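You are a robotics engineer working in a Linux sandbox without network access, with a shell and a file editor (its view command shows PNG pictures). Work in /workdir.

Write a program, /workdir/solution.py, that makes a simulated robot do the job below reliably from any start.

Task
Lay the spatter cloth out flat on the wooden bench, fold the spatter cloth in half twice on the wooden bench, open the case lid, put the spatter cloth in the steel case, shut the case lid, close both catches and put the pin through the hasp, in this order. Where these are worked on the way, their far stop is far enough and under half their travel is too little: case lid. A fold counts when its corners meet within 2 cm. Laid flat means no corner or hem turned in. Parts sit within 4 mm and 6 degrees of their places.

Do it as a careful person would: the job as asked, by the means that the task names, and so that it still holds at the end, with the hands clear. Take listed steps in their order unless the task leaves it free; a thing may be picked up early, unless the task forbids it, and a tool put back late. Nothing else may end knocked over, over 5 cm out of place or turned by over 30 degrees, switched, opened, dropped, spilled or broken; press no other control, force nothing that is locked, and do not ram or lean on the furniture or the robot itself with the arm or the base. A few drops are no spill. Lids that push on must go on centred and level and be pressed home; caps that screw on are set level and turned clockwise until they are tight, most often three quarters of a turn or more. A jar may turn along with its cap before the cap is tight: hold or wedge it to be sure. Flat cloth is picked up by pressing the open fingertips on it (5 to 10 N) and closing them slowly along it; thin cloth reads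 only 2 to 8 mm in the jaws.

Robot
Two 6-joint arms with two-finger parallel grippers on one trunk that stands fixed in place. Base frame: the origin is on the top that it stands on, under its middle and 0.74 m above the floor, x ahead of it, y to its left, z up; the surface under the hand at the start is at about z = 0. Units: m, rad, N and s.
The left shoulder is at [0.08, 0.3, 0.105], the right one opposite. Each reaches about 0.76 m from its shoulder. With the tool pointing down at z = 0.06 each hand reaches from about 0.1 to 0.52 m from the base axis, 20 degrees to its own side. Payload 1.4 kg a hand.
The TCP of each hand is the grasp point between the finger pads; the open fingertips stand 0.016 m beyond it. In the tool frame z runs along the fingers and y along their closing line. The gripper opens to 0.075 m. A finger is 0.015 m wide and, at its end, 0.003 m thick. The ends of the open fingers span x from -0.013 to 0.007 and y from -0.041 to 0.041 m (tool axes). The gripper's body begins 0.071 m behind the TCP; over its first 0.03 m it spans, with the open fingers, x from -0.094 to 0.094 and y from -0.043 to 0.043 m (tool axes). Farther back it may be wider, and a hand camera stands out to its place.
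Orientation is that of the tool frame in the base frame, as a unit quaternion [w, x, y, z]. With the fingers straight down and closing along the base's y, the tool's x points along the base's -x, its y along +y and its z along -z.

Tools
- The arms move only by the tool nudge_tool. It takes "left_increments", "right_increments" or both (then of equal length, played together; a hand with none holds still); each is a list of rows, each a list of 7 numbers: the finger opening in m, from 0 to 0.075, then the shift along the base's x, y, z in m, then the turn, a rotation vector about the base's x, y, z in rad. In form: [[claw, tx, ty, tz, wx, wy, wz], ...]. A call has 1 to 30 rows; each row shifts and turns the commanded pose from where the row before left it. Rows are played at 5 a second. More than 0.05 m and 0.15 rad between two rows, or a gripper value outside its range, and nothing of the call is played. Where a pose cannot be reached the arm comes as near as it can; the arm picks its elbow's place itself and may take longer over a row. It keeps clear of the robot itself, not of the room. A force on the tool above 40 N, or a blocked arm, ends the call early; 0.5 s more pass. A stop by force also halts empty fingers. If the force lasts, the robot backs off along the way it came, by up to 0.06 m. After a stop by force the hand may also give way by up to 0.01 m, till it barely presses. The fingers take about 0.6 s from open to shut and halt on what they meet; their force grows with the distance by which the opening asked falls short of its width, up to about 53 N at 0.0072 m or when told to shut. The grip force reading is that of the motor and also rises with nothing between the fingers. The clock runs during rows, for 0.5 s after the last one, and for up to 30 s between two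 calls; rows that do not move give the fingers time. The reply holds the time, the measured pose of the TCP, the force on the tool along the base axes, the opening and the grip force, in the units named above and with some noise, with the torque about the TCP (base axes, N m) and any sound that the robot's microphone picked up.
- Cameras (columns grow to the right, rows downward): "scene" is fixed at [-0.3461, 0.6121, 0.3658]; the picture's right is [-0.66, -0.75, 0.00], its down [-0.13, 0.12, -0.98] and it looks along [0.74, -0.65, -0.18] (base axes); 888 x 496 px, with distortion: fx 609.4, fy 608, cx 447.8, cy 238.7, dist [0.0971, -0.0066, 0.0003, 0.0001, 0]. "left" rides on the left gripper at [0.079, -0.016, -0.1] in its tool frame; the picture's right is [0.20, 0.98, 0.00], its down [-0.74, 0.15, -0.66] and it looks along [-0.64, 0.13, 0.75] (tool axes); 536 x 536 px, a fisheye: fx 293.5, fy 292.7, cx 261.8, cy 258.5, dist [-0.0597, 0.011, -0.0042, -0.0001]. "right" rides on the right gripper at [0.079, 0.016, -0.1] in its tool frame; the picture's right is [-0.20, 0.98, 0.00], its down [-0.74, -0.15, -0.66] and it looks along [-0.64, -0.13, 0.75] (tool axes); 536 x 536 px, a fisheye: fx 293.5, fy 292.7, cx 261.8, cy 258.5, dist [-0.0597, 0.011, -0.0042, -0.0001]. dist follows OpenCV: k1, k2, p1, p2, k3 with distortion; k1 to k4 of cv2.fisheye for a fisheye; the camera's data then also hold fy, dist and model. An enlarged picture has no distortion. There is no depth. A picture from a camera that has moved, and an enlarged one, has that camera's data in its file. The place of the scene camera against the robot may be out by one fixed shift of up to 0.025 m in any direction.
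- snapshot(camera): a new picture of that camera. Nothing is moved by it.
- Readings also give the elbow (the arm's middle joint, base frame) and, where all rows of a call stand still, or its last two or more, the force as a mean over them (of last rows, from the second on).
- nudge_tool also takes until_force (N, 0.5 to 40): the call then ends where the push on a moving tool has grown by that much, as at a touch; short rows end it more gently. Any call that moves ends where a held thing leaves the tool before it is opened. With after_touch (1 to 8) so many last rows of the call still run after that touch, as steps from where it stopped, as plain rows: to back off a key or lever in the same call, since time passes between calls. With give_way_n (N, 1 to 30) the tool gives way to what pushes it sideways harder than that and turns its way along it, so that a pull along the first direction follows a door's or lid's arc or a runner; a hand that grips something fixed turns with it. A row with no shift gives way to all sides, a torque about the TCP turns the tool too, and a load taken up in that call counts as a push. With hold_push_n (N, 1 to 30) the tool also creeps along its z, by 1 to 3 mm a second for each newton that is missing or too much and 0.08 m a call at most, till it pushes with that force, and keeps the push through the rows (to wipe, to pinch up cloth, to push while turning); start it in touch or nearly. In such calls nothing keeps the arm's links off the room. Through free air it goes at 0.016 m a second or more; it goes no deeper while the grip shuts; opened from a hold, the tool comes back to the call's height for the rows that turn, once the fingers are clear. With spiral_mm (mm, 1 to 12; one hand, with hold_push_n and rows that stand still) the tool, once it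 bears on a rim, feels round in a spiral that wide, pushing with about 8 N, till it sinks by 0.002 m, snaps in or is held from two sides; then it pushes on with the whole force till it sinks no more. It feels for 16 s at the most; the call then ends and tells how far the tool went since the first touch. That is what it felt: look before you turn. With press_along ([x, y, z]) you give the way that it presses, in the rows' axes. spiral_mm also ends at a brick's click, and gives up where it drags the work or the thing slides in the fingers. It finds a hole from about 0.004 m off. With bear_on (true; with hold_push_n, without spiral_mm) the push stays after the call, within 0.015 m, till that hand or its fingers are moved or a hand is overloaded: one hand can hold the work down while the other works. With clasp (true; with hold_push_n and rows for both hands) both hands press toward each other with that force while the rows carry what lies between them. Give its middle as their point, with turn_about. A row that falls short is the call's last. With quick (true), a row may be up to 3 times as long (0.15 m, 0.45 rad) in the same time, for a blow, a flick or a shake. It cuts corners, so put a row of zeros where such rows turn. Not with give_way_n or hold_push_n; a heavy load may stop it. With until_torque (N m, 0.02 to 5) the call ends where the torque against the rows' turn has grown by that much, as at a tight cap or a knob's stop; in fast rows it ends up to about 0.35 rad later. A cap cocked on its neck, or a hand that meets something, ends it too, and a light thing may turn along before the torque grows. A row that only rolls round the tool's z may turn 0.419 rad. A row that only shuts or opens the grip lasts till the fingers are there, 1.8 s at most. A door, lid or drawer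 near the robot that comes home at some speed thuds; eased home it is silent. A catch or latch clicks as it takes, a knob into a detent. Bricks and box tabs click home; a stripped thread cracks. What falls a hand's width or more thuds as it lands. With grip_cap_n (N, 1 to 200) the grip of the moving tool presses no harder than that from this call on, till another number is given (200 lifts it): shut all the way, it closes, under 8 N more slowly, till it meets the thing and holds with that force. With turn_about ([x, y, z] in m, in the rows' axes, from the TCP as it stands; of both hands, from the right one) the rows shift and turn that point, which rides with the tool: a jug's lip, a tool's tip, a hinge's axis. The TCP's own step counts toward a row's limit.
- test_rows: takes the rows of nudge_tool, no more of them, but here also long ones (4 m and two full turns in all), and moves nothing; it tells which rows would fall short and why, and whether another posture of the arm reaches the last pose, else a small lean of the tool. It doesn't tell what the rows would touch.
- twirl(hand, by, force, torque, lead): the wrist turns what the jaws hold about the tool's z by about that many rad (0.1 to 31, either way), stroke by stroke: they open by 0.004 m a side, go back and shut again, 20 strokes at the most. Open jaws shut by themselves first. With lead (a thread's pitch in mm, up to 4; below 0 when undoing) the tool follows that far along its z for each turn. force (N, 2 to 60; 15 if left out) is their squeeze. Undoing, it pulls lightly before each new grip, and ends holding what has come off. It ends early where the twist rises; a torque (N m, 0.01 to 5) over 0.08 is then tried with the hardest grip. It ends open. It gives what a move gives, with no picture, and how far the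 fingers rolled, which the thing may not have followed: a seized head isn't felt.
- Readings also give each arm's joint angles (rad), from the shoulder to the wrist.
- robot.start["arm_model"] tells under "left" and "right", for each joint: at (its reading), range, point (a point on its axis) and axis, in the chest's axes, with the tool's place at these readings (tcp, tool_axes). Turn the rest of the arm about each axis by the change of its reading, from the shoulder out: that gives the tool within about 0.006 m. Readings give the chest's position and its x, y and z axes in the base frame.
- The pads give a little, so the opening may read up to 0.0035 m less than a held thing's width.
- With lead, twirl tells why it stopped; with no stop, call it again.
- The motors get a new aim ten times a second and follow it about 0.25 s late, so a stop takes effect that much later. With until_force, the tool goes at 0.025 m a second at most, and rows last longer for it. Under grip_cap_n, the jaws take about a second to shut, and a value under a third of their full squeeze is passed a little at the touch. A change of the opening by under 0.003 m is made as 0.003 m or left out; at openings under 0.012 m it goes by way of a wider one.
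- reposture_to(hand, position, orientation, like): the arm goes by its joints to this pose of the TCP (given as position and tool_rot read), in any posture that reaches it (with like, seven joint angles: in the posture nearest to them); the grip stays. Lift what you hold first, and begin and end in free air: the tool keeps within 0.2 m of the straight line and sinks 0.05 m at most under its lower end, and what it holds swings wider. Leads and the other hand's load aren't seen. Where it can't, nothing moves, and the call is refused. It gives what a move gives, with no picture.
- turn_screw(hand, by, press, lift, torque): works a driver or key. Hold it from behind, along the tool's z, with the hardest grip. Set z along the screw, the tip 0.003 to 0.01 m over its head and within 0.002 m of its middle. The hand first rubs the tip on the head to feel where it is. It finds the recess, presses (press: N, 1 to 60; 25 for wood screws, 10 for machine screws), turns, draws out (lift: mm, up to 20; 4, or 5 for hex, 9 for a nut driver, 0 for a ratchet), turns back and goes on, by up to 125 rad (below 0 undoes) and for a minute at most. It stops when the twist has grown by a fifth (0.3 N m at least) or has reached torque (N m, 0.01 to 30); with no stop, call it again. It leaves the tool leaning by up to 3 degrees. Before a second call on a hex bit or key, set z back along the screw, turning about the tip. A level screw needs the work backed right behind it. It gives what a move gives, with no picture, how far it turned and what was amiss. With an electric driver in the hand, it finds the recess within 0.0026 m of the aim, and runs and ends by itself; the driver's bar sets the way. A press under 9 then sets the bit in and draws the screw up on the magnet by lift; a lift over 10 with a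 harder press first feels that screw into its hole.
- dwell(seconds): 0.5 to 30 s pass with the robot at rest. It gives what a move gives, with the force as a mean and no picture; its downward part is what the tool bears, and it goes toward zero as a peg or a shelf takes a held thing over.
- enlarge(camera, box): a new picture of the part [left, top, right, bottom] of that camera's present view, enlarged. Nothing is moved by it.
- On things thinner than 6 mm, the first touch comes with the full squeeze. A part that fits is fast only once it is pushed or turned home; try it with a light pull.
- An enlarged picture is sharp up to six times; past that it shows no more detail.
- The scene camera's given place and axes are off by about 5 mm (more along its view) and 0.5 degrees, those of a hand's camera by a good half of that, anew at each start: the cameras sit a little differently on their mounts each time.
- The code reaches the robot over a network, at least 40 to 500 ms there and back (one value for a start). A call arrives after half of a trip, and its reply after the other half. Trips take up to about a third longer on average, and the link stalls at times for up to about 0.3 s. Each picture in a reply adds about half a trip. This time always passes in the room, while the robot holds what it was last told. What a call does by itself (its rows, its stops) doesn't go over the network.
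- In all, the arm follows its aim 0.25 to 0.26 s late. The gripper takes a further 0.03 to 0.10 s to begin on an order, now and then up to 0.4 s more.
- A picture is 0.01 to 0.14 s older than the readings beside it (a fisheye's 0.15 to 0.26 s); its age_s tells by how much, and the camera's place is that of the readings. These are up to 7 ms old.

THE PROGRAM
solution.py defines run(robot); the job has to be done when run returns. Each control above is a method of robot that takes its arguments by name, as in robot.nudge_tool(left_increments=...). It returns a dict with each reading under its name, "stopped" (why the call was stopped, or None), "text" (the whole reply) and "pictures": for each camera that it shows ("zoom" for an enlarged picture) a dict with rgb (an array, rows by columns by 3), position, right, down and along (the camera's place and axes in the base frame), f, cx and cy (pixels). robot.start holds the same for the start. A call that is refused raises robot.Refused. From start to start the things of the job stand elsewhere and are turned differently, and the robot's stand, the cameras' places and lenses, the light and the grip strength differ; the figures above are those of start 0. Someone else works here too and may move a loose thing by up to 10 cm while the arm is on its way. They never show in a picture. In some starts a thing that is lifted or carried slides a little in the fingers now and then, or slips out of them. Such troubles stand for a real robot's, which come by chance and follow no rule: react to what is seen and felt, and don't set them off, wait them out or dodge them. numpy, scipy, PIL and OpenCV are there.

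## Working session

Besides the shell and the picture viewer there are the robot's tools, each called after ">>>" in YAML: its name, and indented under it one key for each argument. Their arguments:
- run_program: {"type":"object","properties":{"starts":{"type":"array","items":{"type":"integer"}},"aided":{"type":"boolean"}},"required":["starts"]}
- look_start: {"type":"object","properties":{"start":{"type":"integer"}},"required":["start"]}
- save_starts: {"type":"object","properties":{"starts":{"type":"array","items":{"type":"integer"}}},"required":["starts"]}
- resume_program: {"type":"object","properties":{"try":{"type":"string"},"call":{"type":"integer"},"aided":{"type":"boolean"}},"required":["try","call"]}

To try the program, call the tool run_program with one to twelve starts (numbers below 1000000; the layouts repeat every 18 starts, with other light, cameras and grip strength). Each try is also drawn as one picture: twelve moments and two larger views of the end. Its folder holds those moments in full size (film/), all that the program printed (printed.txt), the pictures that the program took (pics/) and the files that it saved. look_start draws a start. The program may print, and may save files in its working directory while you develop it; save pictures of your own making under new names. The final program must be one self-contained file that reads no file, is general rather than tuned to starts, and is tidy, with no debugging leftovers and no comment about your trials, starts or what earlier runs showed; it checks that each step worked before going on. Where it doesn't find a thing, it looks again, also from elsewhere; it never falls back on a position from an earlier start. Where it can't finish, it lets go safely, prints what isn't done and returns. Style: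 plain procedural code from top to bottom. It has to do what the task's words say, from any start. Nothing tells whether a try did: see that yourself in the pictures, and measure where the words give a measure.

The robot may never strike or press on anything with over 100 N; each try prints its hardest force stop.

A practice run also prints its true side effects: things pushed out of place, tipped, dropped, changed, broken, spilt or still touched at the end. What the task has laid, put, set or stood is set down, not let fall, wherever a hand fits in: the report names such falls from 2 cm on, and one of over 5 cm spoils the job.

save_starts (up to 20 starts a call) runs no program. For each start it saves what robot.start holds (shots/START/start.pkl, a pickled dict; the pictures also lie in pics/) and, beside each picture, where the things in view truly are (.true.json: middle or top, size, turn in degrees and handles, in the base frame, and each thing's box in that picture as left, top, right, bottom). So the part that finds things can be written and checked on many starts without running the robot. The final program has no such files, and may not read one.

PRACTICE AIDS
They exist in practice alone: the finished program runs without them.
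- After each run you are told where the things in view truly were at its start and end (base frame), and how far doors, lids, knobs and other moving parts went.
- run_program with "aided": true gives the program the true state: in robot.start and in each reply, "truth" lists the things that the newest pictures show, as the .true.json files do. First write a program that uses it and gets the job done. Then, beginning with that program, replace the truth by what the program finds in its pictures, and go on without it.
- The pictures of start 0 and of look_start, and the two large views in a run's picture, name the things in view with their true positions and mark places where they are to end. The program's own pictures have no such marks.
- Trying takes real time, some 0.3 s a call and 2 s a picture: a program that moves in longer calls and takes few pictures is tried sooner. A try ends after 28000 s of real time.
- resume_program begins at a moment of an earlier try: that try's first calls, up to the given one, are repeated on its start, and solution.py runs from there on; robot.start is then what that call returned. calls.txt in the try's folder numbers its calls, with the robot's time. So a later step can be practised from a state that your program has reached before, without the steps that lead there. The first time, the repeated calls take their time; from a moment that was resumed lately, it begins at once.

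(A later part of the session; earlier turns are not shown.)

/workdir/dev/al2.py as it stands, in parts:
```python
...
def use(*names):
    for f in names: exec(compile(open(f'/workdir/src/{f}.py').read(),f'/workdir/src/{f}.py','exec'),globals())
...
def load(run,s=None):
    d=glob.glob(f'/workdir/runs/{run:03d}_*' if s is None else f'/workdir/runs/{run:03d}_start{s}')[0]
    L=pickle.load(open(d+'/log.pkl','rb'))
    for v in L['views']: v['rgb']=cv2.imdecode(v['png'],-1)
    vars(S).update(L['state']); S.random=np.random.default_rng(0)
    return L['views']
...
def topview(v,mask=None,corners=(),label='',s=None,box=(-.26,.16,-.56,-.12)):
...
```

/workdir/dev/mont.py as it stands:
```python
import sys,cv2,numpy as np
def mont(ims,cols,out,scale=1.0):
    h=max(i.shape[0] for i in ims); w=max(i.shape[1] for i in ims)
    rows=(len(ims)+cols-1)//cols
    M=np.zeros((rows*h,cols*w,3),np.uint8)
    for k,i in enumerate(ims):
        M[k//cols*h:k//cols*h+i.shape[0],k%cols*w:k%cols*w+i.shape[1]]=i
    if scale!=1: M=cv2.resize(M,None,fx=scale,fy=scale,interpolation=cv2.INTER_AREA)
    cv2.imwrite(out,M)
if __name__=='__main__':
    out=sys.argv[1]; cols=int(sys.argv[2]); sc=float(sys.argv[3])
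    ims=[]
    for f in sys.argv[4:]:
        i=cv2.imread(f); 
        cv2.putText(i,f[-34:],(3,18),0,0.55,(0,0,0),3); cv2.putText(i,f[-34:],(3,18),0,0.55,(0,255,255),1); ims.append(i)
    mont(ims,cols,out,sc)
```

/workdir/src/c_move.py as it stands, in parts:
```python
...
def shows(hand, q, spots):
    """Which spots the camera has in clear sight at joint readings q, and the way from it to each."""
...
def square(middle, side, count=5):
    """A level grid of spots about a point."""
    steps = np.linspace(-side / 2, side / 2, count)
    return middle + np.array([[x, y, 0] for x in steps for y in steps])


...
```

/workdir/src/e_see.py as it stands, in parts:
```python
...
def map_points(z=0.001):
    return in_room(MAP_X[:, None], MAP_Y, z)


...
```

>>> run_program:
  starts: [0,1,2,3,4,7,8,9,10,12,13,17]
  aided: true

```text
start 0: the program ran to its end; ended at 261 s after 137 calls; force stops 1, the hardest at 40 N; side effects: none; picture: runs/017_start0/film.png
truly, at the start (base frame, m): spatter cloth middle [0.361, -0.178, 0.016], its own corners [[0.397, -0.097, 0.001], [0.461, -0.24, 0.001], [0.394, -0.152, 0.048], [0.254, -0.112, 0.001]], 30% lying open; wooden bench top [0.295, 0.2, 0.0], turned 90.0 degrees; case lid middle [0.37, 0.088, 0.054], turned to -0.0 degrees (shut 0.0, open 102.0); steel case top [0.37, 0.095, 0.004], turned 0.0 degrees; locking pin middle [0.114, 0.11, 0.008], turned 70.0 degrees; bracket rib middle [0.435, 0.34, 0.041], turned -90.0 degrees; clamp nut middle [0.345, 0.332, 0.022], turned -90.0 degrees; clamp strap middle [0.375, 0.39, 0.025], turned -90.0 degrees; clamp nut middle [0.27, 0.332, 0.022], turned -90.0 degrees; clamp strap middle [0.375, 0.446, 0.025], turned -90.0 degrees; box leaflet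 middle [0.589, -0.31, 0.133], turned -90.0 degrees; heel pin middle [0.26, 0.39, 0.025], turned -90.0 degrees; stop pin middle [0.2, 0.334, 0.035], turned -90.0 degrees; heel pin middle [0.26, 0.446, 0.025], turned -90.0 degrees; tee weld sample middle [0.295, -0.465, 0.022], turned -90.0 degrees; steel case middle [0.356, 0.083, 0.025], turned 0.0 degrees
truly, at the end (base frame, m): spatter cloth middle [0.319, -0.311, 0.007], its own corners [[0.441, -0.154, 0.002], [0.46, -0.321, 0.001], [0.219, -0.384, 0.023], [0.169, -0.225, 0.001]], 63% lying open; case lid middle [0.37, 0.088, 0.054], turned to -0.0 degrees (shut 0.0, open 102.0); steel case top [0.37, 0.095, 0.004], turned 0.0 degrees; locking pin middle [0.114, 0.11, 0.008], turned 70.0 degrees; stop pin middle [0.2, 0.334, 0.035], turned -90.0 degrees; clamp nut middle [0.27, 0.332, 0.022], turned -90.0 degrees; heel pin middle [0.26, 0.39, 0.025], turned -90.0 degrees; stop pin middle [0.2, 0.39, 0.035], turned -90.0 degrees; clamp nut middle [0.345, 0.332, 0.022], turned -90.0 degrees; heel pin middle [0.26, 0.446, 0.025], turned -90.0 degrees; stop pin middle [0.2, 0.446, 0.035], turned -90.0 degrees; clamp strap middle [0.375, 0.39, 0.025], turned -90.0 degrees; bracket rib middle [0.435, 0.34, 0.041], turned -90.0 degrees; clamp strap middle [0.375, 0.446, 0.025], turned -90.0 degrees; butt weld sample middle [0.209, -0.443, 0.018], turned -87.0 degrees; tee weld sample middle [0.295, -0.465, 0.022], turned -90.0 degrees
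truly, parts that move: case lid turns from 0 (shut) to 102 (open) degrees: -0 at the start, -0 to -0 on the way, -0 at the end; near case catch turns from 0 (shut) to 50 (open) degrees: 50 at the start, 50 to 50 on the way, 50 at the end; far case catch turns from 0 (shut) to 50 (open) degrees: 50 at the start, 50 to 50 on the way, 50 at the end

start 1: the program ran to its end; ended at 284 s after 145 calls; force stops 0; side effects: spatter cloth is still touched; picture: runs/017_start1/film.png
truly, at the start (base frame, m): spatter cloth middle [0.239, -0.253, 0.018], its own corners [[0.292, -0.187, 0.001], [0.304, -0.342, 0.001], [0.251, -0.241, 0.054], [0.171, -0.159, 0.001]], 29% lying open; wooden bench top [0.245, 0.2, 0.0], turned 90.0 degrees; case lid middle [0.32, 0.088, 0.054], turned to -0.0 degrees (shut 0.0, open 102.0); steel case top [0.32, 0.095, 0.004], turned 0.0 degrees; locking pin middle [0.138, 0.087, 0.008], turned -28.0 degrees; bracket rib middle [0.385, 0.34, 0.041], turned -90.0 degrees; box leaflet middle [0.539, -0.31, 0.133], turned -90.0 degrees; clamp nut middle [0.295, 0.332, 0.022], turned -90.0 degrees; clamp strap middle [0.325, 0.39, 0.025], turned -90.0 degrees; clamp strap middle [0.325, 0.446, 0.025], turned -90.0 degrees; clamp nut middle [0.22, 0.332, 0.022], turned -90.0 degrees; heel pin middle [0.21, 0.39, 0.025], turned -90.0 degrees; steel case middle [0.306, 0.083, 0.025], turned 0.0 degrees; tee weld sample middle [0.245, -0.465, 0.022], turned -90.0 degrees; heel pin middle [0.21, 0.446, 0.025], turned -90.0 degrees; far case catch middle [0.39, -0.053, 0.03], turned to 50.0 degrees (shut 0.0, open 50.0)
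truly, at the end (base frame, m): spatter cloth middle [0.232, -0.213, 0.005], its own corners [[0.404, -0.148, 0.001], [0.313, -0.384, 0.001], [0.103, -0.256, 0.04], [0.13, -0.081, 0.001]], 64% lying open; wooden bench top [0.245, 0.2, 0.0], turned 90.0 degrees; case lid middle [0.32, 0.088, 0.054], turned to -0.0 degrees (shut 0.0, open 102.0); locking pin middle [0.138, 0.087, 0.008], turned -28.0 degrees; clamp nut middle [0.295, 0.332, 0.022], turned -90.0 degrees; clamp nut middle [0.22, 0.332, 0.022], turned -90.0 degrees; heel pin middle [0.21, 0.39, 0.025], turned -90.0 degrees; stop pin middle [0.15, 0.334, 0.035], turned -90.0 degrees; clamp strap middle [0.325, 0.39, 0.025], turned -90.0 degrees; bracket rib middle [0.385, 0.34, 0.041], turned -90.0 degrees; stop pin middle [0.15, 0.39, 0.035], turned -90.0 degrees; heel pin middle [0.21, 0.446, 0.025], turned -90.0 degrees; clamp strap middle [0.325, 0.446, 0.025], turned -90.0 degrees; stop pin middle [0.15, 0.446, 0.035], turned -90.0 degrees; butt weld sample middle [0.16, -0.439, 0.018], turned -90.0 degrees; tee weld sample middle [0.245, -0.465, 0.022], turned -90.0 degrees
truly, parts that move: case lid turns from 0 (shut) to 102 (open) degrees: -0 at the start, -0 to -0 on the way, -0 at the end; far case catch turns from 0 (shut) to 50 (open) degrees: 50 at the start, 50 to 50 on the way, 50 at the end; near case catch turns from 0 (shut) to 50 (open) degrees: 50 at the start, 50 to 50 on the way, 50 at the end

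start 2: the program ran to its end; ended at 215 s after 127 calls; force stops 1, the hardest at 46 N; side effects: none; picture: runs/017_start2/film.png
truly, at the start (base frame, m): spatter cloth middle [0.256, -0.228, 0.018], its own corners [[0.28, -0.148, 0.001], [0.352, -0.274, 0.001], [0.302, -0.223, 0.034], [0.147, -0.174, 0.001]], 28% lying open; wooden bench top [0.245, 0.2, 0.0], turned 90.0 degrees; case lid middle [0.32, 0.088, 0.054], turned to -0.0 degrees (shut 0.0, open 102.0); steel case top [0.32, 0.095, 0.004], turned 0.0 degrees; locking pin middle [0.157, -0.052, 0.008], turned -169.0 degrees; bracket rib middle [0.385, 0.34, 0.041], turned -90.0 degrees; box leaflet middle [0.539, -0.31, 0.133], turned -90.0 degrees; clamp nut middle [0.295, 0.332, 0.022], turned -90.0 degrees; clamp strap middle [0.325, 0.39, 0.025], turned -90.0 degrees; clamp strap middle [0.325, 0.446, 0.025], turned -90.0 degrees; clamp nut middle [0.22, 0.332, 0.022], turned -90.0 degrees; heel pin middle [0.21, 0.39, 0.025], turned -90.0 degrees; steel case middle [0.306, 0.083, 0.025], turned 0.0 degrees; tee weld sample middle [0.245, -0.465, 0.022], turned -90.0 degrees; heel pin middle [0.21, 0.446, 0.025], turned -90.0 degrees; far case catch middle [0.39, -0.053, 0.03], turned to 50.0 degrees (shut 0.0, open 50.0)
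truly, at the end (base frame, m): spatter cloth middle [0.266, -0.323, 0.019], its own corners [[0.306, -0.27, 0.017], [0.335, -0.232, 0.001], [0.266, -0.326, 0.025], [0.136, -0.234, 0.001]], 32% lying open; wooden bench top [0.245, 0.2, 0.0], turned 90.0 degrees; case lid middle [0.32, 0.088, 0.054], turned to -0.0 degrees (shut 0.0, open 102.0); locking pin middle [0.157, -0.052, 0.008], turned -169.0 degrees; near case catch middle [0.25, -0.053, 0.03], turned to 50.0 degrees (shut 0.0, open 50.0); far case catch middle [0.39, -0.053, 0.03], turned to 50.0 degrees (shut 0.0, open 50.0); box leaflet middle [0.539, -0.31, 0.133], turned -90.0 degrees; tee weld sample middle [0.245, -0.465, 0.022], turned -90.0 degrees; butt weld sample middle [0.159, -0.439, 0.018], turned -90.0 degrees; pipe weld sample middle [0.16, -0.568, 0.022], turned -90.0 degrees; lap weld sample middle [0.16, -0.502, 0.018], turned -90.0 degrees; corner weld sample middle [0.245, -0.545, 0.022], turned -90.0 degrees; steel case middle [0.306, 0.083, 0.025], turned 0.0 degrees
truly, parts that move: case lid turns from 0 (shut) to 102 (open) degrees: -0 at the start, -0 to -0 on the way, -0 at the end; far case catch turns from 0 (shut) to 50 (open) degrees: 50 at the start, 50 to 50 on the way, 50 at the end; near case catch turns from 0 (shut) to 50 (open) degrees: 50 at the start, 50 to 50 on the way, 50 at the end
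ts_at(hand, stroke.start + ahead + HOVER * UP, R), grip=0)
    ~~~~~~^^^^^^^^^^^^^^^^^^^^^^^^^^^^^^^^^^^^^^^^^^^^^^^^^^^^^^^^^^^^^^^^^^^^^
  File "solution.py", line 450, in travel
    raise Failed(f"the {hand} arm met something on its way")
<run_path>.Failed: the right arm met something on its way

start 3: the program ran to its end; ended at 276 s after 140 calls; force stops 0; side effects: spatter cloth is still touched; picture: runs/017_start3/film.png
truly, at the start (base frame, m): spatter cloth middle [0.31, -0.273, 0.018], its own corners [[0.346, -0.193, 0.001], [0.409, -0.331, 0.001], [0.328, -0.26, 0.047], [0.194, -0.226, 0.001]], 29% lying open; wooden bench top [0.295, 0.15, 0.0], turned 90.0 degrees; case lid middle [0.37, 0.038, 0.054], turned to -0.0 degrees (shut 0.0, open 102.0); steel case top [0.37, 0.045, 0.004], turned 0.0 degrees; locking pin middle [0.133, 0.003, 0.008], turned -171.0 degrees; bracket rib middle [0.435, 0.29, 0.041], turned -90.0 degrees; clamp strap middle [0.375, 0.34, 0.025], turned -90.0 degrees; clamp nut middle [0.345, 0.282, 0.022], turned -90.0 degrees; clamp strap middle [0.375, 0.396, 0.025], turned -90.0 degrees; clamp nut middle [0.27, 0.282, 0.022], turned -90.0 degrees; heel pin middle [0.26, 0.34, 0.025], turned -90.0 degrees; heel pin middle [0.26, 0.396, 0.025], turned -90.0 degrees; box leaflet middle [0.589, -0.36, 0.133], turned -90.0 degrees; stop pin middle [0.2, 0.284, 0.035], turned -90.0 degrees; stop pin middle [0.2, 0.34, 0.035], turned -90.0 degrees; far case catch middle [0.44, -0.103, 0.03], turned to 50.0 degrees (shut 0.0, open 50.0)
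truly, at the end (base frame, m): spatter cloth middle [0.24, -0.389, 0.008], its own corners [[0.407, -0.301, 0.001], [0.353, -0.452, 0.001], [0.167, -0.441, 0.016], [0.175, -0.222, 0.001]], 62% lying open; wooden bench top [0.295, 0.15, 0.0], turned 90.0 degrees; case lid middle [0.37, 0.038, 0.054], turned to -0.0 degrees (shut 0.0, open 102.0); locking pin middle [0.133, 0.003, 0.008], turned -171.0 degrees; heel pin middle [0.26, 0.34, 0.025], turned -90.0 degrees; stop pin middle [0.2, 0.34, 0.035], turned -90.0 degrees; stop pin middle [0.2, 0.284, 0.035], turned -90.0 degrees; clamp nut middle [0.27, 0.282, 0.022], turned -90.0 degrees; heel pin middle [0.26, 0.396, 0.025], turned -90.0 degrees; stop pin middle [0.2, 0.396, 0.035], turned -90.0 degrees; clamp nut middle [0.345, 0.282, 0.022], turned -90.0 degrees; clamp strap middle [0.375, 0.34, 0.025], turned -90.0 degrees; clamp strap middle [0.375, 0.396, 0.025], turned -90.0 degrees; bracket rib middle [0.435, 0.29, 0.041], turned -90.0 degrees; butt weld sample middle [0.21, -0.489, 0.018], turned -90.0 degrees; tee weld sample middle [0.295, -0.515, 0.022], turned -90.0 degrees
truly, parts that move: case lid turns from 0 (shut) to 102 (open) degrees: -0 at the start, -0 to -0 on the way, -0 at the end; far case catch turns from 0 (shut) to 50 (open) degrees: 50 at the start, 50 to 50 on the way, 50 at the end; near case catch turns from 0 (shut) to 50 (open) degrees: 50 at the start, 50 to 50 on the way, 50 at the end

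start 4: the program ran to its end; ended at 293 s after 166 calls; force stops 1, the hardest at 40 N; side effects: none; picture: runs/017_start4/film.png
truly, at the start (base frame, m): spatter cloth middle [0.399, -0.202, 0.018], its own corners [[0.433, -0.127, 0.005], [0.494, -0.268, 0.001], [0.456, -0.222, 0.032], [0.278, -0.161, 0.001]], 29% lying open; wooden bench top [0.345, 0.2, 0.0], turned 90.0 degrees; case lid middle [0.42, 0.088, 0.054], turned to -0.0 degrees (shut 0.0, open 102.0); locking pin middle [0.189, 0.137, 0.008], turned 63.0 degrees; clamp nut middle [0.395, 0.332, 0.022], turned -90.0 degrees; bracket rib middle [0.485, 0.34, 0.041], turned -90.0 degrees; clamp nut middle [0.32, 0.332, 0.022], turned -90.0 degrees; clamp strap middle [0.425, 0.39, 0.025], turned -90.0 degrees; heel pin middle [0.31, 0.39, 0.025], turned -90.0 degrees; stop pin middle [0.25, 0.334, 0.035], turned -90.0 degrees; clamp strap middle [0.425, 0.446, 0.025], turned -90.0 degrees; stop pin middle [0.25, 0.39, 0.035], turned -90.0 degrees; heel pin middle [0.31, 0.446, 0.025], turned -90.0 degrees; tee weld sample middle [0.345, -0.465, 0.022], turned -90.0 degrees; butt weld sample middle [0.26, -0.439, 0.018], turned -90.0 degrees; stop pin middle [0.25, 0.446, 0.035], turned -90.0 degrees
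truly, at the end (base frame, m): spatter cloth middle [0.244, -0.32, 0.007], its own corners [[0.44, -0.311, 0.005], [0.285, -0.412, 0.024], [0.171, -0.392, 0.032], [0.223, -0.134, 0.001]], 63% lying open; wooden bench top [0.345, 0.2, 0.0], turned 90.0 degrees; case lid middle [0.42, 0.088, 0.054], turned to -0.0 degrees (shut 0.0, open 102.0); locking pin middle [0.189, 0.137, 0.008], turned 63.0 degrees; stop pin middle [0.25, 0.334, 0.035], turned -90.0 degrees; clamp nut middle [0.32, 0.332, 0.022], turned -90.0 degrees; clamp nut middle [0.395, 0.332, 0.022], turned -90.0 degrees; butt weld sample middle [0.26, -0.439, 0.018], turned -90.0 degrees; bracket rib middle [0.485, 0.34, 0.041], turned -90.0 degrees; tee weld sample middle [0.345, -0.465, 0.022], turned -90.0 degrees; near case catch middle [0.35, -0.053, 0.03], turned to 50.0 degrees (shut 0.0, open 50.0); lap weld sample middle [0.26, -0.502, 0.018], turned -90.0 degrees; steel case middle [0.406, 0.083, 0.025], turned 0.0 degrees; corner weld sample middle [0.345, -0.545, 0.022], turned -90.0 degrees; pipe weld sample middle [0.26, -0.568, 0.022], turned -90.0 degrees; far case catch middle [0.49, -0.053, 0.03], turned to 50.0 degrees (shut 0.0, open 50.0)
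truly, parts that move: case lid turns from 0 (shut) to 102 (open) degrees: -0 at the start, -0 to -0 on the way, -0 at the end; near case catch turns from 0 (shut) to 50 (open) degrees: 50 at the start, 50 to 50 on the way, 50 at the end; far case catch turns from 0 (shut) to 50 (open) degrees: 50 at the start, 50 to 50 on the way, 50 at the end

start 7: the program ran to its end; ended at 238 s after 132 calls; force stops 0; side effects: lab butt was pushed out of place; picture: runs/017_start7/film.png
truly, at the start (base frame, m): spatter cloth middle [0.381, -0.283, 0.021], its own corners [[0.446, -0.232, 0.002], [0.417, -0.383, 0.001], [0.398, -0.347, 0.066], [0.313, -0.163, 0.004]], 28% lying open; wooden bench top [0.345, 0.15, 0.0], turned 90.0 degrees; case lid middle [0.42, 0.038, 0.054], turned to -0.0 degrees (shut 0.0, open 102.0); steel case top [0.42, 0.045, 0.004], turned 0.0 degrees; locking pin middle [0.248, 0.154, 0.008], turned 152.0 degrees; clamp nut middle [0.395, 0.282, 0.022], turned -90.0 degrees; clamp strap middle [0.425, 0.34, 0.025], turned -90.0 degrees; bracket rib middle [0.485, 0.29, 0.041], turned -90.0 degrees; clamp nut middle [0.32, 0.282, 0.022], turned -90.0 degrees; heel pin middle [0.31, 0.34, 0.025], turned -90.0 degrees; clamp strap middle [0.425, 0.396, 0.025], turned -90.0 degrees; heel pin middle [0.31, 0.396, 0.025], turned -90.0 degrees; stop pin middle [0.25, 0.284, 0.035], turned -90.0 degrees; stop pin middle [0.25, 0.34, 0.035], turned -90.0 degrees; stop pin middle [0.25, 0.396, 0.035], turned -90.0 degrees; near case catch middle [0.35, -0.103, 0.03], turned to 50.0 degrees (shut 0.0, open 50.0)
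truly, at the end (base frame, m): spatter cloth middle [0.195, -0.363, 0.01], its own corners [[0.31, -0.436, 0.005], [0.136, -0.539, 0.007], [0.233, -0.38, 0.009], [0.231, -0.185, 0.001]], 53% lying open; case lid middle [0.432, 0.065, 0.054], turned to -0.0 degrees (shut 0.0, open 102.0); locking pin middle [0.248, 0.154, 0.008], turned 152.0 degrees; stop pin middle [0.25, 0.34, 0.035], turned -90.0 degrees; stop pin middle [0.25, 0.284, 0.035], turned -90.0 degrees; stop pin middle [0.25, 0.396, 0.035], turned -90.0 degrees; heel pin middle [0.31, 0.34, 0.025], turned -90.0 degrees; clamp nut middle [0.32, 0.282, 0.022], turned -90.0 degrees; clamp nut middle [0.395, 0.282, 0.022], turned -90.0 degrees; clamp strap middle [0.425, 0.34, 0.025], turned -90.0 degrees; butt weld sample middle [0.295, -0.477, 0.018], turned -130.0 degrees; clamp strap middle [0.425, 0.396, 0.025], turned -90.0 degrees; bracket rib middle [0.485, 0.29, 0.041], turned -90.0 degrees; tee weld sample middle [0.345, -0.515, 0.022], turned -90.0 degrees; lap weld sample middle [0.26, -0.552, 0.018], turned -90.0 degrees; near case catch middle [0.368, -0.058, 0.047], turned to 0.1 degrees (shut 0.0, open 50.0)
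truly, parts that move: case lid turns from 0 (shut) to 102 (open) degrees: -0 at the start, -0 to -0 on the way, -0 at the end; near case catch turns from 0 (shut) to 50 (open) degrees: 50 at the start, -0 to 50 on the way, 0.1 at the end; far case catch turns from 0 (shut) to 50 (open) degrees: 50 at the start, 29.2 to 50 on the way, 30.3 at the end

start 8: the program ran to its end; ended at 197 s after 116 calls; force stops 1, the hardest at 40 N; side effects: spatter cloth is still touched; picture: runs/017_start8/film.png
truly, at the start (base frame, m): spatter cloth middle [0.272, -0.174, 0.015], its own corners [[0.309, -0.096, 0.001], [0.373, -0.231, 0.002], [0.261, -0.129, 0.036], [0.171, -0.112, 0.001]], 30% lying open; wooden bench top [0.245, 0.25, 0.0], turned 90.0 degrees; case lid middle [0.32, 0.138, 0.054], turned to -0.0 degrees (shut 0.0, open 102.0); steel case top [0.32, 0.145, 0.004], turned 0.0 degrees; locking pin middle [0.156, 0.009, 0.008], turned -34.0 degrees; bracket rib middle [0.385, 0.39, 0.041], turned -90.0 degrees; box leaflet middle [0.539, -0.26, 0.133], turned -90.0 degrees; clamp nut middle [0.295, 0.382, 0.022], turned -90.0 degrees; clamp strap middle [0.325, 0.44, 0.025], turned -90.0 degrees; steel case middle [0.306, 0.133, 0.025], turned 0.0 degrees; clamp nut middle [0.22, 0.382, 0.022], turned -90.0 degrees; tee weld sample middle [0.245, -0.415, 0.022], turned -90.0 degrees; clamp strap middle [0.325, 0.496, 0.025], turned -90.0 degrees; heel pin middle [0.21, 0.44, 0.025], turned -90.0 degrees; corner weld sample middle [0.245, -0.495, 0.022], turned -90.0 degrees; stop pin middle [0.15, 0.384, 0.035], turned -90.0 degrees
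truly, at the end (base frame, m): spatter cloth middle [0.178, -0.332, 0.023], its own corners [[0.213, -0.233, 0.001], [0.321, -0.304, 0.001], [0.126, -0.336, 0.061], [0.141, -0.231, 0.001]], 31% lying open; wooden bench top [0.245, 0.25, 0.0], turned 90.0 degrees; case lid middle [0.32, 0.138, 0.054], turned to -0.0 degrees (shut 0.0, open 102.0); locking pin middle [0.156, 0.009, 0.008], turned -34.0 degrees; clamp nut middle [0.295, 0.382, 0.022], turned -90.0 degrees; clamp nut middle [0.22, 0.382, 0.022], turned -90.0 degrees; stop pin middle [0.15, 0.384, 0.035], turned -90.0 degrees; near case catch middle [0.25, -0.003, 0.03], turned to 50.0 degrees (shut 0.0, open 50.0); bracket rib middle [0.385, 0.39, 0.041], turned -90.0 degrees; heel pin middle [0.21, 0.44, 0.025], turned -90.0 degrees; clamp strap middle [0.325, 0.44, 0.025], turned -90.0 degrees; stop pin middle [0.15, 0.44, 0.035], turned -90.0 degrees; heel pin middle [0.21, 0.496, 0.025], turned -90.0 degrees; clamp strap middle [0.325, 0.496, 0.025], turned -90.0 degrees; steel case middle [0.306, 0.133, 0.025], turned 0.0 degrees; butt weld sample middle [0.16, -0.389, 0.018], turned -90.0 degrees
truly, parts that move: case lid turns from 0 (shut) to 102 (open) degrees: -0 at the start, -0 to -0 on the way, -0 at the end; near case catch turns from 0 (shut) to 50 (open) degrees: 50 at the start, 50 to 50 on the way, 50 at the end; far case catch turns from 0 (shut) to 50 (open) degrees: 50 at the start, 50 to 50 on the way, 50 at the end

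start 9: the program ran to its end; ended at 299 s after 159 calls; force stops 0; side effects: none; picture: runs/017_start9/film.png
truly, at the start (base frame, m): spatter cloth middle [0.333, -0.223, 0.017], its own corners [[0.349, -0.159, 0.001], [0.426, -0.289, 0.001], [0.328, -0.169, 0.022], [0.223, -0.171, 0.001]], 27% lying open; wooden bench top [0.295, 0.2, 0.0], turned 90.0 degrees; case lid middle [0.37, 0.088, 0.054], turned to -0.0 degrees (shut 0.0, open 102.0); steel case top [0.37, 0.095, 0.004], turned 0.0 degrees; locking pin middle [0.316, -0.084, 0.008], turned -116.0 degrees; bracket rib middle [0.435, 0.34, 0.041], turned -90.0 degrees; clamp nut middle [0.345, 0.332, 0.022], turned -90.0 degrees; clamp strap middle [0.375, 0.39, 0.025], turned -90.0 degrees; clamp nut middle [0.27, 0.332, 0.022], turned -90.0 degrees; clamp strap middle [0.375, 0.446, 0.025], turned -90.0 degrees; heel pin middle [0.26, 0.39, 0.025], turned -90.0 degrees; box leaflet middle [0.589, -0.31, 0.133], turned -90.0 degrees; stop pin middle [0.2, 0.334, 0.035], turned -90.0 degrees; heel pin middle [0.26, 0.446, 0.025], turned -90.0 degrees; tee weld sample middle [0.295, -0.465, 0.022], turned -90.0 degrees; stop pin middle [0.2, 0.39, 0.035], turned -90.0 degrees
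truly, at the end (base frame, m): spatter cloth middle [0.277, -0.276, 0.007], its own corners [[0.448, -0.208, 0.002], [0.409, -0.41, 0.001], [0.195, -0.254, 0.017], [0.158, -0.129, 0.001]], 68% lying open; case lid middle [0.37, 0.088, 0.054], turned to -0.0 degrees (shut 0.0, open 102.0); locking pin middle [0.316, -0.084, 0.008], turned -116.0 degrees; stop pin middle [0.2, 0.334, 0.035], turned -90.0 degrees; clamp nut middle [0.27, 0.332, 0.022], turned -90.0 degrees; heel pin middle [0.26, 0.39, 0.025], turned -90.0 degrees; stop pin middle [0.2, 0.39, 0.035], turned -90.0 degrees; clamp nut middle [0.345, 0.332, 0.022], turned -90.0 degrees; heel pin middle [0.26, 0.446, 0.025], turned -90.0 degrees; stop pin middle [0.2, 0.446, 0.035], turned -90.0 degrees; clamp strap middle [0.375, 0.39, 0.025], turned -90.0 degrees; butt weld sample middle [0.21, -0.439, 0.018], turned -90.0 degrees; tee weld sample middle [0.295, -0.465, 0.022], turned -90.0 degrees; bracket rib middle [0.435, 0.34, 0.041], turned -90.0 degrees; lap weld sample middle [0.21, -0.502, 0.018], turned -90.0 degrees; near case catch middle [0.3, -0.053, 0.03], turned to 50.0 degrees (shut 0.0, open 50.0)
truly, parts that move: case lid turns from 0 (shut) to 102 (open) degrees: -0 at the start, -0 to -0 on the way, -0 at the end; far case catch turns from 0 (shut) to 50 (open) degrees: 50 at the start, 50 to 50 on the way, 50 at the end; near case catch turns from 0 (shut) to 50 (open) degrees: 50 at the start, 50 to 50 on the way, 50 at the end

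start 10: the program ran to its end; ended at 226 s after 123 calls; force stops 0; side effects: none; picture: runs/017_start10/film.png
truly, at the start (base frame, m): spatter cloth middle [0.332, -0.211, 0.019], its own corners [[0.383, -0.148, 0.001], [0.397, -0.301, 0.001], [0.374, -0.216, 0.053], [0.266, -0.121, 0.001]], 27% lying open; wooden bench top [0.345, 0.2, 0.0], turned 90.0 degrees; case lid middle [0.42, 0.088, 0.054], turned to -0.0 degrees (shut 0.0, open 102.0); steel case top [0.42, 0.095, 0.004], turned 0.0 degrees; clamp nut middle [0.395, 0.332, 0.022], turned -90.0 degrees; bracket rib middle [0.485, 0.34, 0.041], turned -90.0 degrees; clamp nut middle [0.32, 0.332, 0.022], turned -90.0 degrees; clamp strap middle [0.425, 0.39, 0.025], turned -90.0 degrees; heel pin middle [0.31, 0.39, 0.025], turned -90.0 degrees; stop pin middle [0.25, 0.334, 0.035], turned -90.0 degrees; clamp strap middle [0.425, 0.446, 0.025], turned -90.0 degrees; stop pin middle [0.25, 0.39, 0.035], turned -90.0 degrees; heel pin middle [0.31, 0.446, 0.025], turned -90.0 degrees; tee weld sample middle [0.345, -0.465, 0.022], turned -90.0 degrees; butt weld sample middle [0.26, -0.439, 0.018], turned -90.0 degrees; stop pin middle [0.25, 0.446, 0.035], turned -90.0 degrees
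truly, at the end (base frame, m): spatter cloth middle [0.226, -0.374, 0.015], its own corners [[0.321, -0.269, 0.015], [0.375, -0.352, 0.001], [0.192, -0.397, 0.019], [0.102, -0.312, 0.001]], 41% lying open; wooden bench top [0.345, 0.2, 0.0], turned 90.0 degrees; case lid middle [0.42, 0.088, 0.054], turned to -0.0 degrees (shut 0.0, open 102.0); locking pin middle [0.121, 0.057, 0.008], turned 117.0 degrees; butt weld sample middle [0.26, -0.439, 0.018], turned -90.0 degrees; clamp nut middle [0.32, 0.332, 0.022], turned -90.0 degrees; tee weld sample middle [0.345, -0.465, 0.022], turned -90.0 degrees; lap weld sample middle [0.26, -0.502, 0.018], turned -90.0 degrees; clamp nut middle [0.395, 0.332, 0.022], turned -90.0 degrees; corner weld sample middle [0.345, -0.545, 0.022], turned -90.0 degrees; pipe weld sample middle [0.26, -0.568, 0.022], turned -90.0 degrees; bracket rib middle [0.485, 0.34, 0.041], turned -90.0 degrees; near case catch middle [0.35, -0.053, 0.03], turned to 50.0 degrees (shut 0.0, open 50.0); steel case middle [0.406, 0.083, 0.025], turned 0.0 degrees; box leaflet middle [0.639, -0.31, 0.133], turned -90.0 degrees; far case catch middle [0.49, -0.053, 0.03], turned to 50.0 degrees (shut 0.0, open 50.0)
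truly, parts that move: case lid turns from 0 (shut) to 102 (open) degrees: -0 at the start, -0 to -0 on the way, -0 at the end; near case catch turns from 0 (shut) to 50 (open) degrees: 50 at the start, 50 to 50 on the way, 50 at the end; far case catch turns from 0 (shut) to 50 (open) degrees: 50 at the start, 50 to 50 on the way, 50 at the end

start 12: the program ran to its end; ended at 252 s after 120 calls; force stops 0; side effects: none; picture: runs/017_start12/film.png
truly, at the start (base frame, m): spatter cloth middle [0.366, -0.316, 0.015], its own corners [[0.4, -0.227, 0.001], [0.465, -0.373, 0.002], [0.353, -0.283, 0.035], [0.268, -0.251, 0.001]], 31% lying open; wooden bench top [0.345, 0.15, 0.0], turned 90.0 degrees; case lid middle [0.42, 0.038, 0.054], turned to -0.0 degrees (shut 0.0, open 102.0); steel case top [0.42, 0.045, 0.004], turned 0.0 degrees; locking pin middle [0.244, 0.079, 0.008], turned 52.0 degrees; clamp nut middle [0.395, 0.282, 0.022], turned -90.0 degrees; clamp strap middle [0.425, 0.34, 0.025], turned -90.0 degrees; bracket rib middle [0.485, 0.29, 0.041], turned -90.0 degrees; clamp nut middle [0.32, 0.282, 0.022], turned -90.0 degrees; heel pin middle [0.31, 0.34, 0.025], turned -90.0 degrees; clamp strap middle [0.425, 0.396, 0.025], turned -90.0 degrees; heel pin middle [0.31, 0.396, 0.025], turned -90.0 degrees; stop pin middle [0.25, 0.284, 0.035], turned -90.0 degrees; stop pin middle [0.25, 0.34, 0.035], turned -90.0 degrees; stop pin middle [0.25, 0.396, 0.035], turned -90.0 degrees; near case catch middle [0.35, -0.103, 0.03], turned to 50.0 degrees (shut 0.0, open 50.0)
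truly, at the end (base frame, m): spatter cloth middle [0.376, -0.282, 0.005], its own corners [[0.539, -0.147, 0.003], [0.494, -0.451, 0.001], [0.301, -0.282, 0.008], [0.236, -0.146, 0.001]], 82% lying open; case lid middle [0.42, 0.038, 0.054], turned to -0.0 degrees (shut 0.0, open 102.0); locking pin middle [0.244, 0.079, 0.008], turned 52.0 degrees; stop pin middle [0.25, 0.34, 0.035], turned -90.0 degrees; stop pin middle [0.25, 0.284, 0.035], turned -90.0 degrees; heel pin middle [0.31, 0.34, 0.025], turned -90.0 degrees; clamp nut middle [0.32, 0.282, 0.022], turned -90.0 degrees; heel pin middle [0.31, 0.396, 0.025], turned -90.0 degrees; clamp nut middle [0.395, 0.282, 0.022], turned -90.0 degrees; clamp strap middle [0.425, 0.34, 0.025], turned -90.0 degrees; clamp strap middle [0.425, 0.396, 0.025], turned -90.0 degrees; butt weld sample middle [0.26, -0.489, 0.018], turned -90.0 degrees; bracket rib middle [0.485, 0.29, 0.041], turned -90.0 degrees; tee weld sample middle [0.345, -0.515, 0.022], turned -90.0 degrees; near case catch middle [0.35, -0.103, 0.03], turned to 50.0 degrees (shut 0.0, open 50.0); lap weld sample middle [0.26, -0.552, 0.018], turned -90.0 degrees
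truly, parts that move: case lid turns from 0 (shut) to 102 (open) degrees: -0 at the start, -0 to -0 on the way, -0 at the end; near case catch turns from 0 (shut) to 50 (open) degrees: 50 at the start, 50 to 50 on the way, 50 at the end; far case catch turns from 0 (shut) to 50 (open) degrees: 50 at the start, 50 to 50 on the way, 50 at the end

start 13: the program ran to its end; ended at 261 s after 144 calls; force stops 0; side effects: none; picture: runs/017_start13/film.png
truly, at the start (base frame, m): spatter cloth middle [0.361, -0.21, 0.019], its own corners [[0.395, -0.155, 0.001], [0.424, -0.295, 0.001], [0.381, -0.17, 0.022], [0.274, -0.135, 0.001]], 24% lying open; wooden bench top [0.295, 0.25, 0.0], turned 90.0 degrees; case lid middle [0.37, 0.138, 0.054], turned to -0.0 degrees (shut 0.0, open 102.0); steel case top [0.37, 0.145, 0.004], turned 0.0 degrees; locking pin middle [0.31, -0.034, 0.008], turned -85.0 degrees; bracket rib middle [0.435, 0.39, 0.041], turned -90.0 degrees; clamp nut middle [0.345, 0.382, 0.022], turned -90.0 degrees; clamp strap middle [0.375, 0.44, 0.025], turned -90.0 degrees; clamp nut middle [0.27, 0.382, 0.022], turned -90.0 degrees; tee weld sample middle [0.295, -0.415, 0.022], turned -90.0 degrees; steel case middle [0.356, 0.133, 0.025], turned 0.0 degrees; box leaflet middle [0.589, -0.26, 0.133], turned -90.0 degrees; heel pin middle [0.26, 0.44, 0.025], turned -90.0 degrees; clamp strap middle [0.375, 0.496, 0.025], turned -90.0 degrees; butt weld sample middle [0.21, -0.389, 0.018], turned -90.0 degrees; stop pin middle [0.2, 0.384, 0.035], turned -90.0 degrees
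truly, at the end (base frame, m): spatter cloth middle [0.253, -0.314, 0.014], its own corners [[0.263, -0.164, 0.005], [0.44, -0.304, 0.001], [0.177, -0.317, 0.012], [0.113, -0.313, 0.003]], 46% lying open; wooden bench top [0.295, 0.25, 0.0], turned 90.0 degrees; case lid middle [0.37, 0.138, 0.054], turned to -0.0 degrees (shut 0.0, open 102.0); steel case top [0.37, 0.145, 0.004], turned 0.0 degrees; locking pin middle [0.31, -0.034, 0.008], turned -85.0 degrees; stop pin middle [0.2, 0.384, 0.035], turned -90.0 degrees; clamp nut middle [0.27, 0.382, 0.022], turned -90.0 degrees; clamp nut middle [0.345, 0.382, 0.022], turned -90.0 degrees; stop pin middle [0.2, 0.44, 0.035], turned -90.0 degrees; heel pin middle [0.26, 0.44, 0.025], turned -90.0 degrees; butt weld sample middle [0.21, -0.389, 0.018], turned -90.0 degrees; tee weld sample middle [0.295, -0.415, 0.022], turned -90.0 degrees; clamp strap middle [0.375, 0.44, 0.025], turned -90.0 degrees; stop pin middle [0.2, 0.496, 0.035], turned -90.0 degrees; heel pin middle [0.26, 0.496, 0.025], turned -90.0 degrees; bracket rib middle [0.435, 0.39, 0.041], turned -90.0 degrees
truly, parts that move: case lid turns from 0 (shut) to 102 (open) degrees: -0 at the start, -0 to -0 on the way, -0 at the end; near case catch turns from 0 (shut) to 50 (open) degrees: 50 at the start, 50 to 50 on the way, 50 at the end; far case catch turns from 0 (shut) to 50 (open) degrees: 50 at the start, 50 to 50 on the way, 50 at the end

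start 17: the program ran to its end; ended at 225 s after 115 calls; force stops 0; side effects: spatter cloth is still touched; picture: runs/017_start17/film.png
truly, at the start (base frame, m): spatter cloth middle [0.3, -0.147, 0.019], its own corners [[0.337, -0.094, 0.001], [0.374, -0.229, 0.001], [0.361, -0.15, 0.062], [0.203, -0.057, 0.001]], 27% lying open; wooden bench top [0.245, 0.3, 0.0], turned 90.0 degrees; case lid middle [0.32, 0.188, 0.054], turned to -0.0 degrees (shut 0.0, open 102.0); steel case top [0.32, 0.195, 0.004], turned 0.0 degrees; locking pin middle [0.078, 0.104, 0.008], turned -110.0 degrees; bracket rib middle [0.385, 0.44, 0.041], turned -90.0 degrees; box leaflet middle [0.539, -0.21, 0.133], turned -90.0 degrees; steel case middle [0.306, 0.183, 0.025], turned 0.0 degrees; clamp nut middle [0.295, 0.432, 0.022], turned -90.0 degrees; tee weld sample middle [0.245, -0.365, 0.022], turned -90.0 degrees; clamp strap middle [0.325, 0.49, 0.025], turned -90.0 degrees; corner weld sample middle [0.245, -0.445, 0.022], turned -90.0 degrees; clamp nut middle [0.22, 0.432, 0.022], turned -90.0 degrees; far case catch middle [0.39, 0.047, 0.03], turned to 50.0 degrees (shut 0.0, open 50.0); butt weld sample middle [0.16, -0.339, 0.018], turned -90.0 degrees; clamp strap middle [0.325, 0.546, 0.025], turned -90.0 degrees
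truly, at the end (base frame, m): spatter cloth middle [0.143, -0.23, 0.017], its own corners [[0.161, -0.256, 0.001], [0.096, -0.278, 0.003], [0.107, -0.253, 0.067], [0.251, -0.302, 0.001]], 24% lying open; case lid middle [0.32, 0.188, 0.054], turned to -0.0 degrees (shut 0.0, open 102.0); locking pin middle [0.078, 0.104, 0.008], turned -110.0 degrees; clamp nut middle [0.295, 0.432, 0.022], turned -90.0 degrees; clamp nut middle [0.22, 0.432, 0.022], turned -90.0 degrees; stop pin middle [0.15, 0.434, 0.035], turned -90.0 degrees; steel case middle [0.306, 0.184, 0.025], turned 0.0 degrees; bracket rib middle [0.385, 0.44, 0.041], turned -90.0 degrees; heel pin middle [0.21, 0.49, 0.025], turned -90.0 degrees; clamp strap middle [0.325, 0.49, 0.025], turned -90.0 degrees; stop pin middle [0.15, 0.49, 0.035], turned -90.0 degrees; butt weld sample middle [0.16, -0.339, 0.018], turned -90.0 degrees; tee weld sample middle [0.245, -0.365, 0.022], turned -90.0 degrees; near case catch middle [0.25, 0.047, 0.03], turned to 50.0 degrees (shut 0.0, open 50.0); heel pin middle [0.21, 0.546, 0.025], turned -90.0 degrees; clamp strap middle [0.325, 0.546, 0.025], turned -90.0 degrees
truly, parts that move: case lid turns from 0 (shut) to 102 (open) degrees: -0 at the start, -0 to -0 on the way, -0 at the end; far case catch turns from 0 (shut) to 50 (open) degrees: 50 at the start, 50 to 50 on the way, 50 at the end; near case catch turns from 0 (shut) to 50 (open) degrees: 50 at the start, 50 to 50 on the way, 50 at the end
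```

```bash
cd /workdir; cat > dev/v18.py <<'E'
exec(open('/workdir/dev/al2.py').read()); use('b_calib','c_move','d_hold','e_see')
# tagged top views, one row per start
run=int(sys.argv[1]); ims=[]; cols=int(sys.argv[2]); first=int(os.environ.get('FIRST',0)); W=int(1900/cols)
for s in map(int,sys.argv[3:]):
    V=load(run,s); row=[]
    for i,v in enumerate(V):
        if 'tag' in v:
            both=[u for u in V[max(i-2,0):i+1] if u.get('hand')=='right' and u['where'][-1]=='look_over']
            P=map_points(); u=max(both,key=lambda u:shows('right',u['q'],square(np.r_[np.mean(u['truth']['spatter cloth']['own_corners'],0)[:2],0],.3))[0].sum()) if 0 else both[0]
            row.append(cv2.resize(topview(u,label=f"s{s} {v['tag']}",s=s,box=(-.30,.15,-.58,-.13)),(W,W),interpolation=cv2.INTER_AREA))
    row=row[first:first+cols]; ims+=row+[np.zeros((W,W,3),np.uint8)]*(cols-len(row))
mont(ims,cols,'/workdir/dev/a.png',1.0)
E
python3 dev/v18.py 17 6 0 1 2 3 4 7
```

```text
(no output)
```

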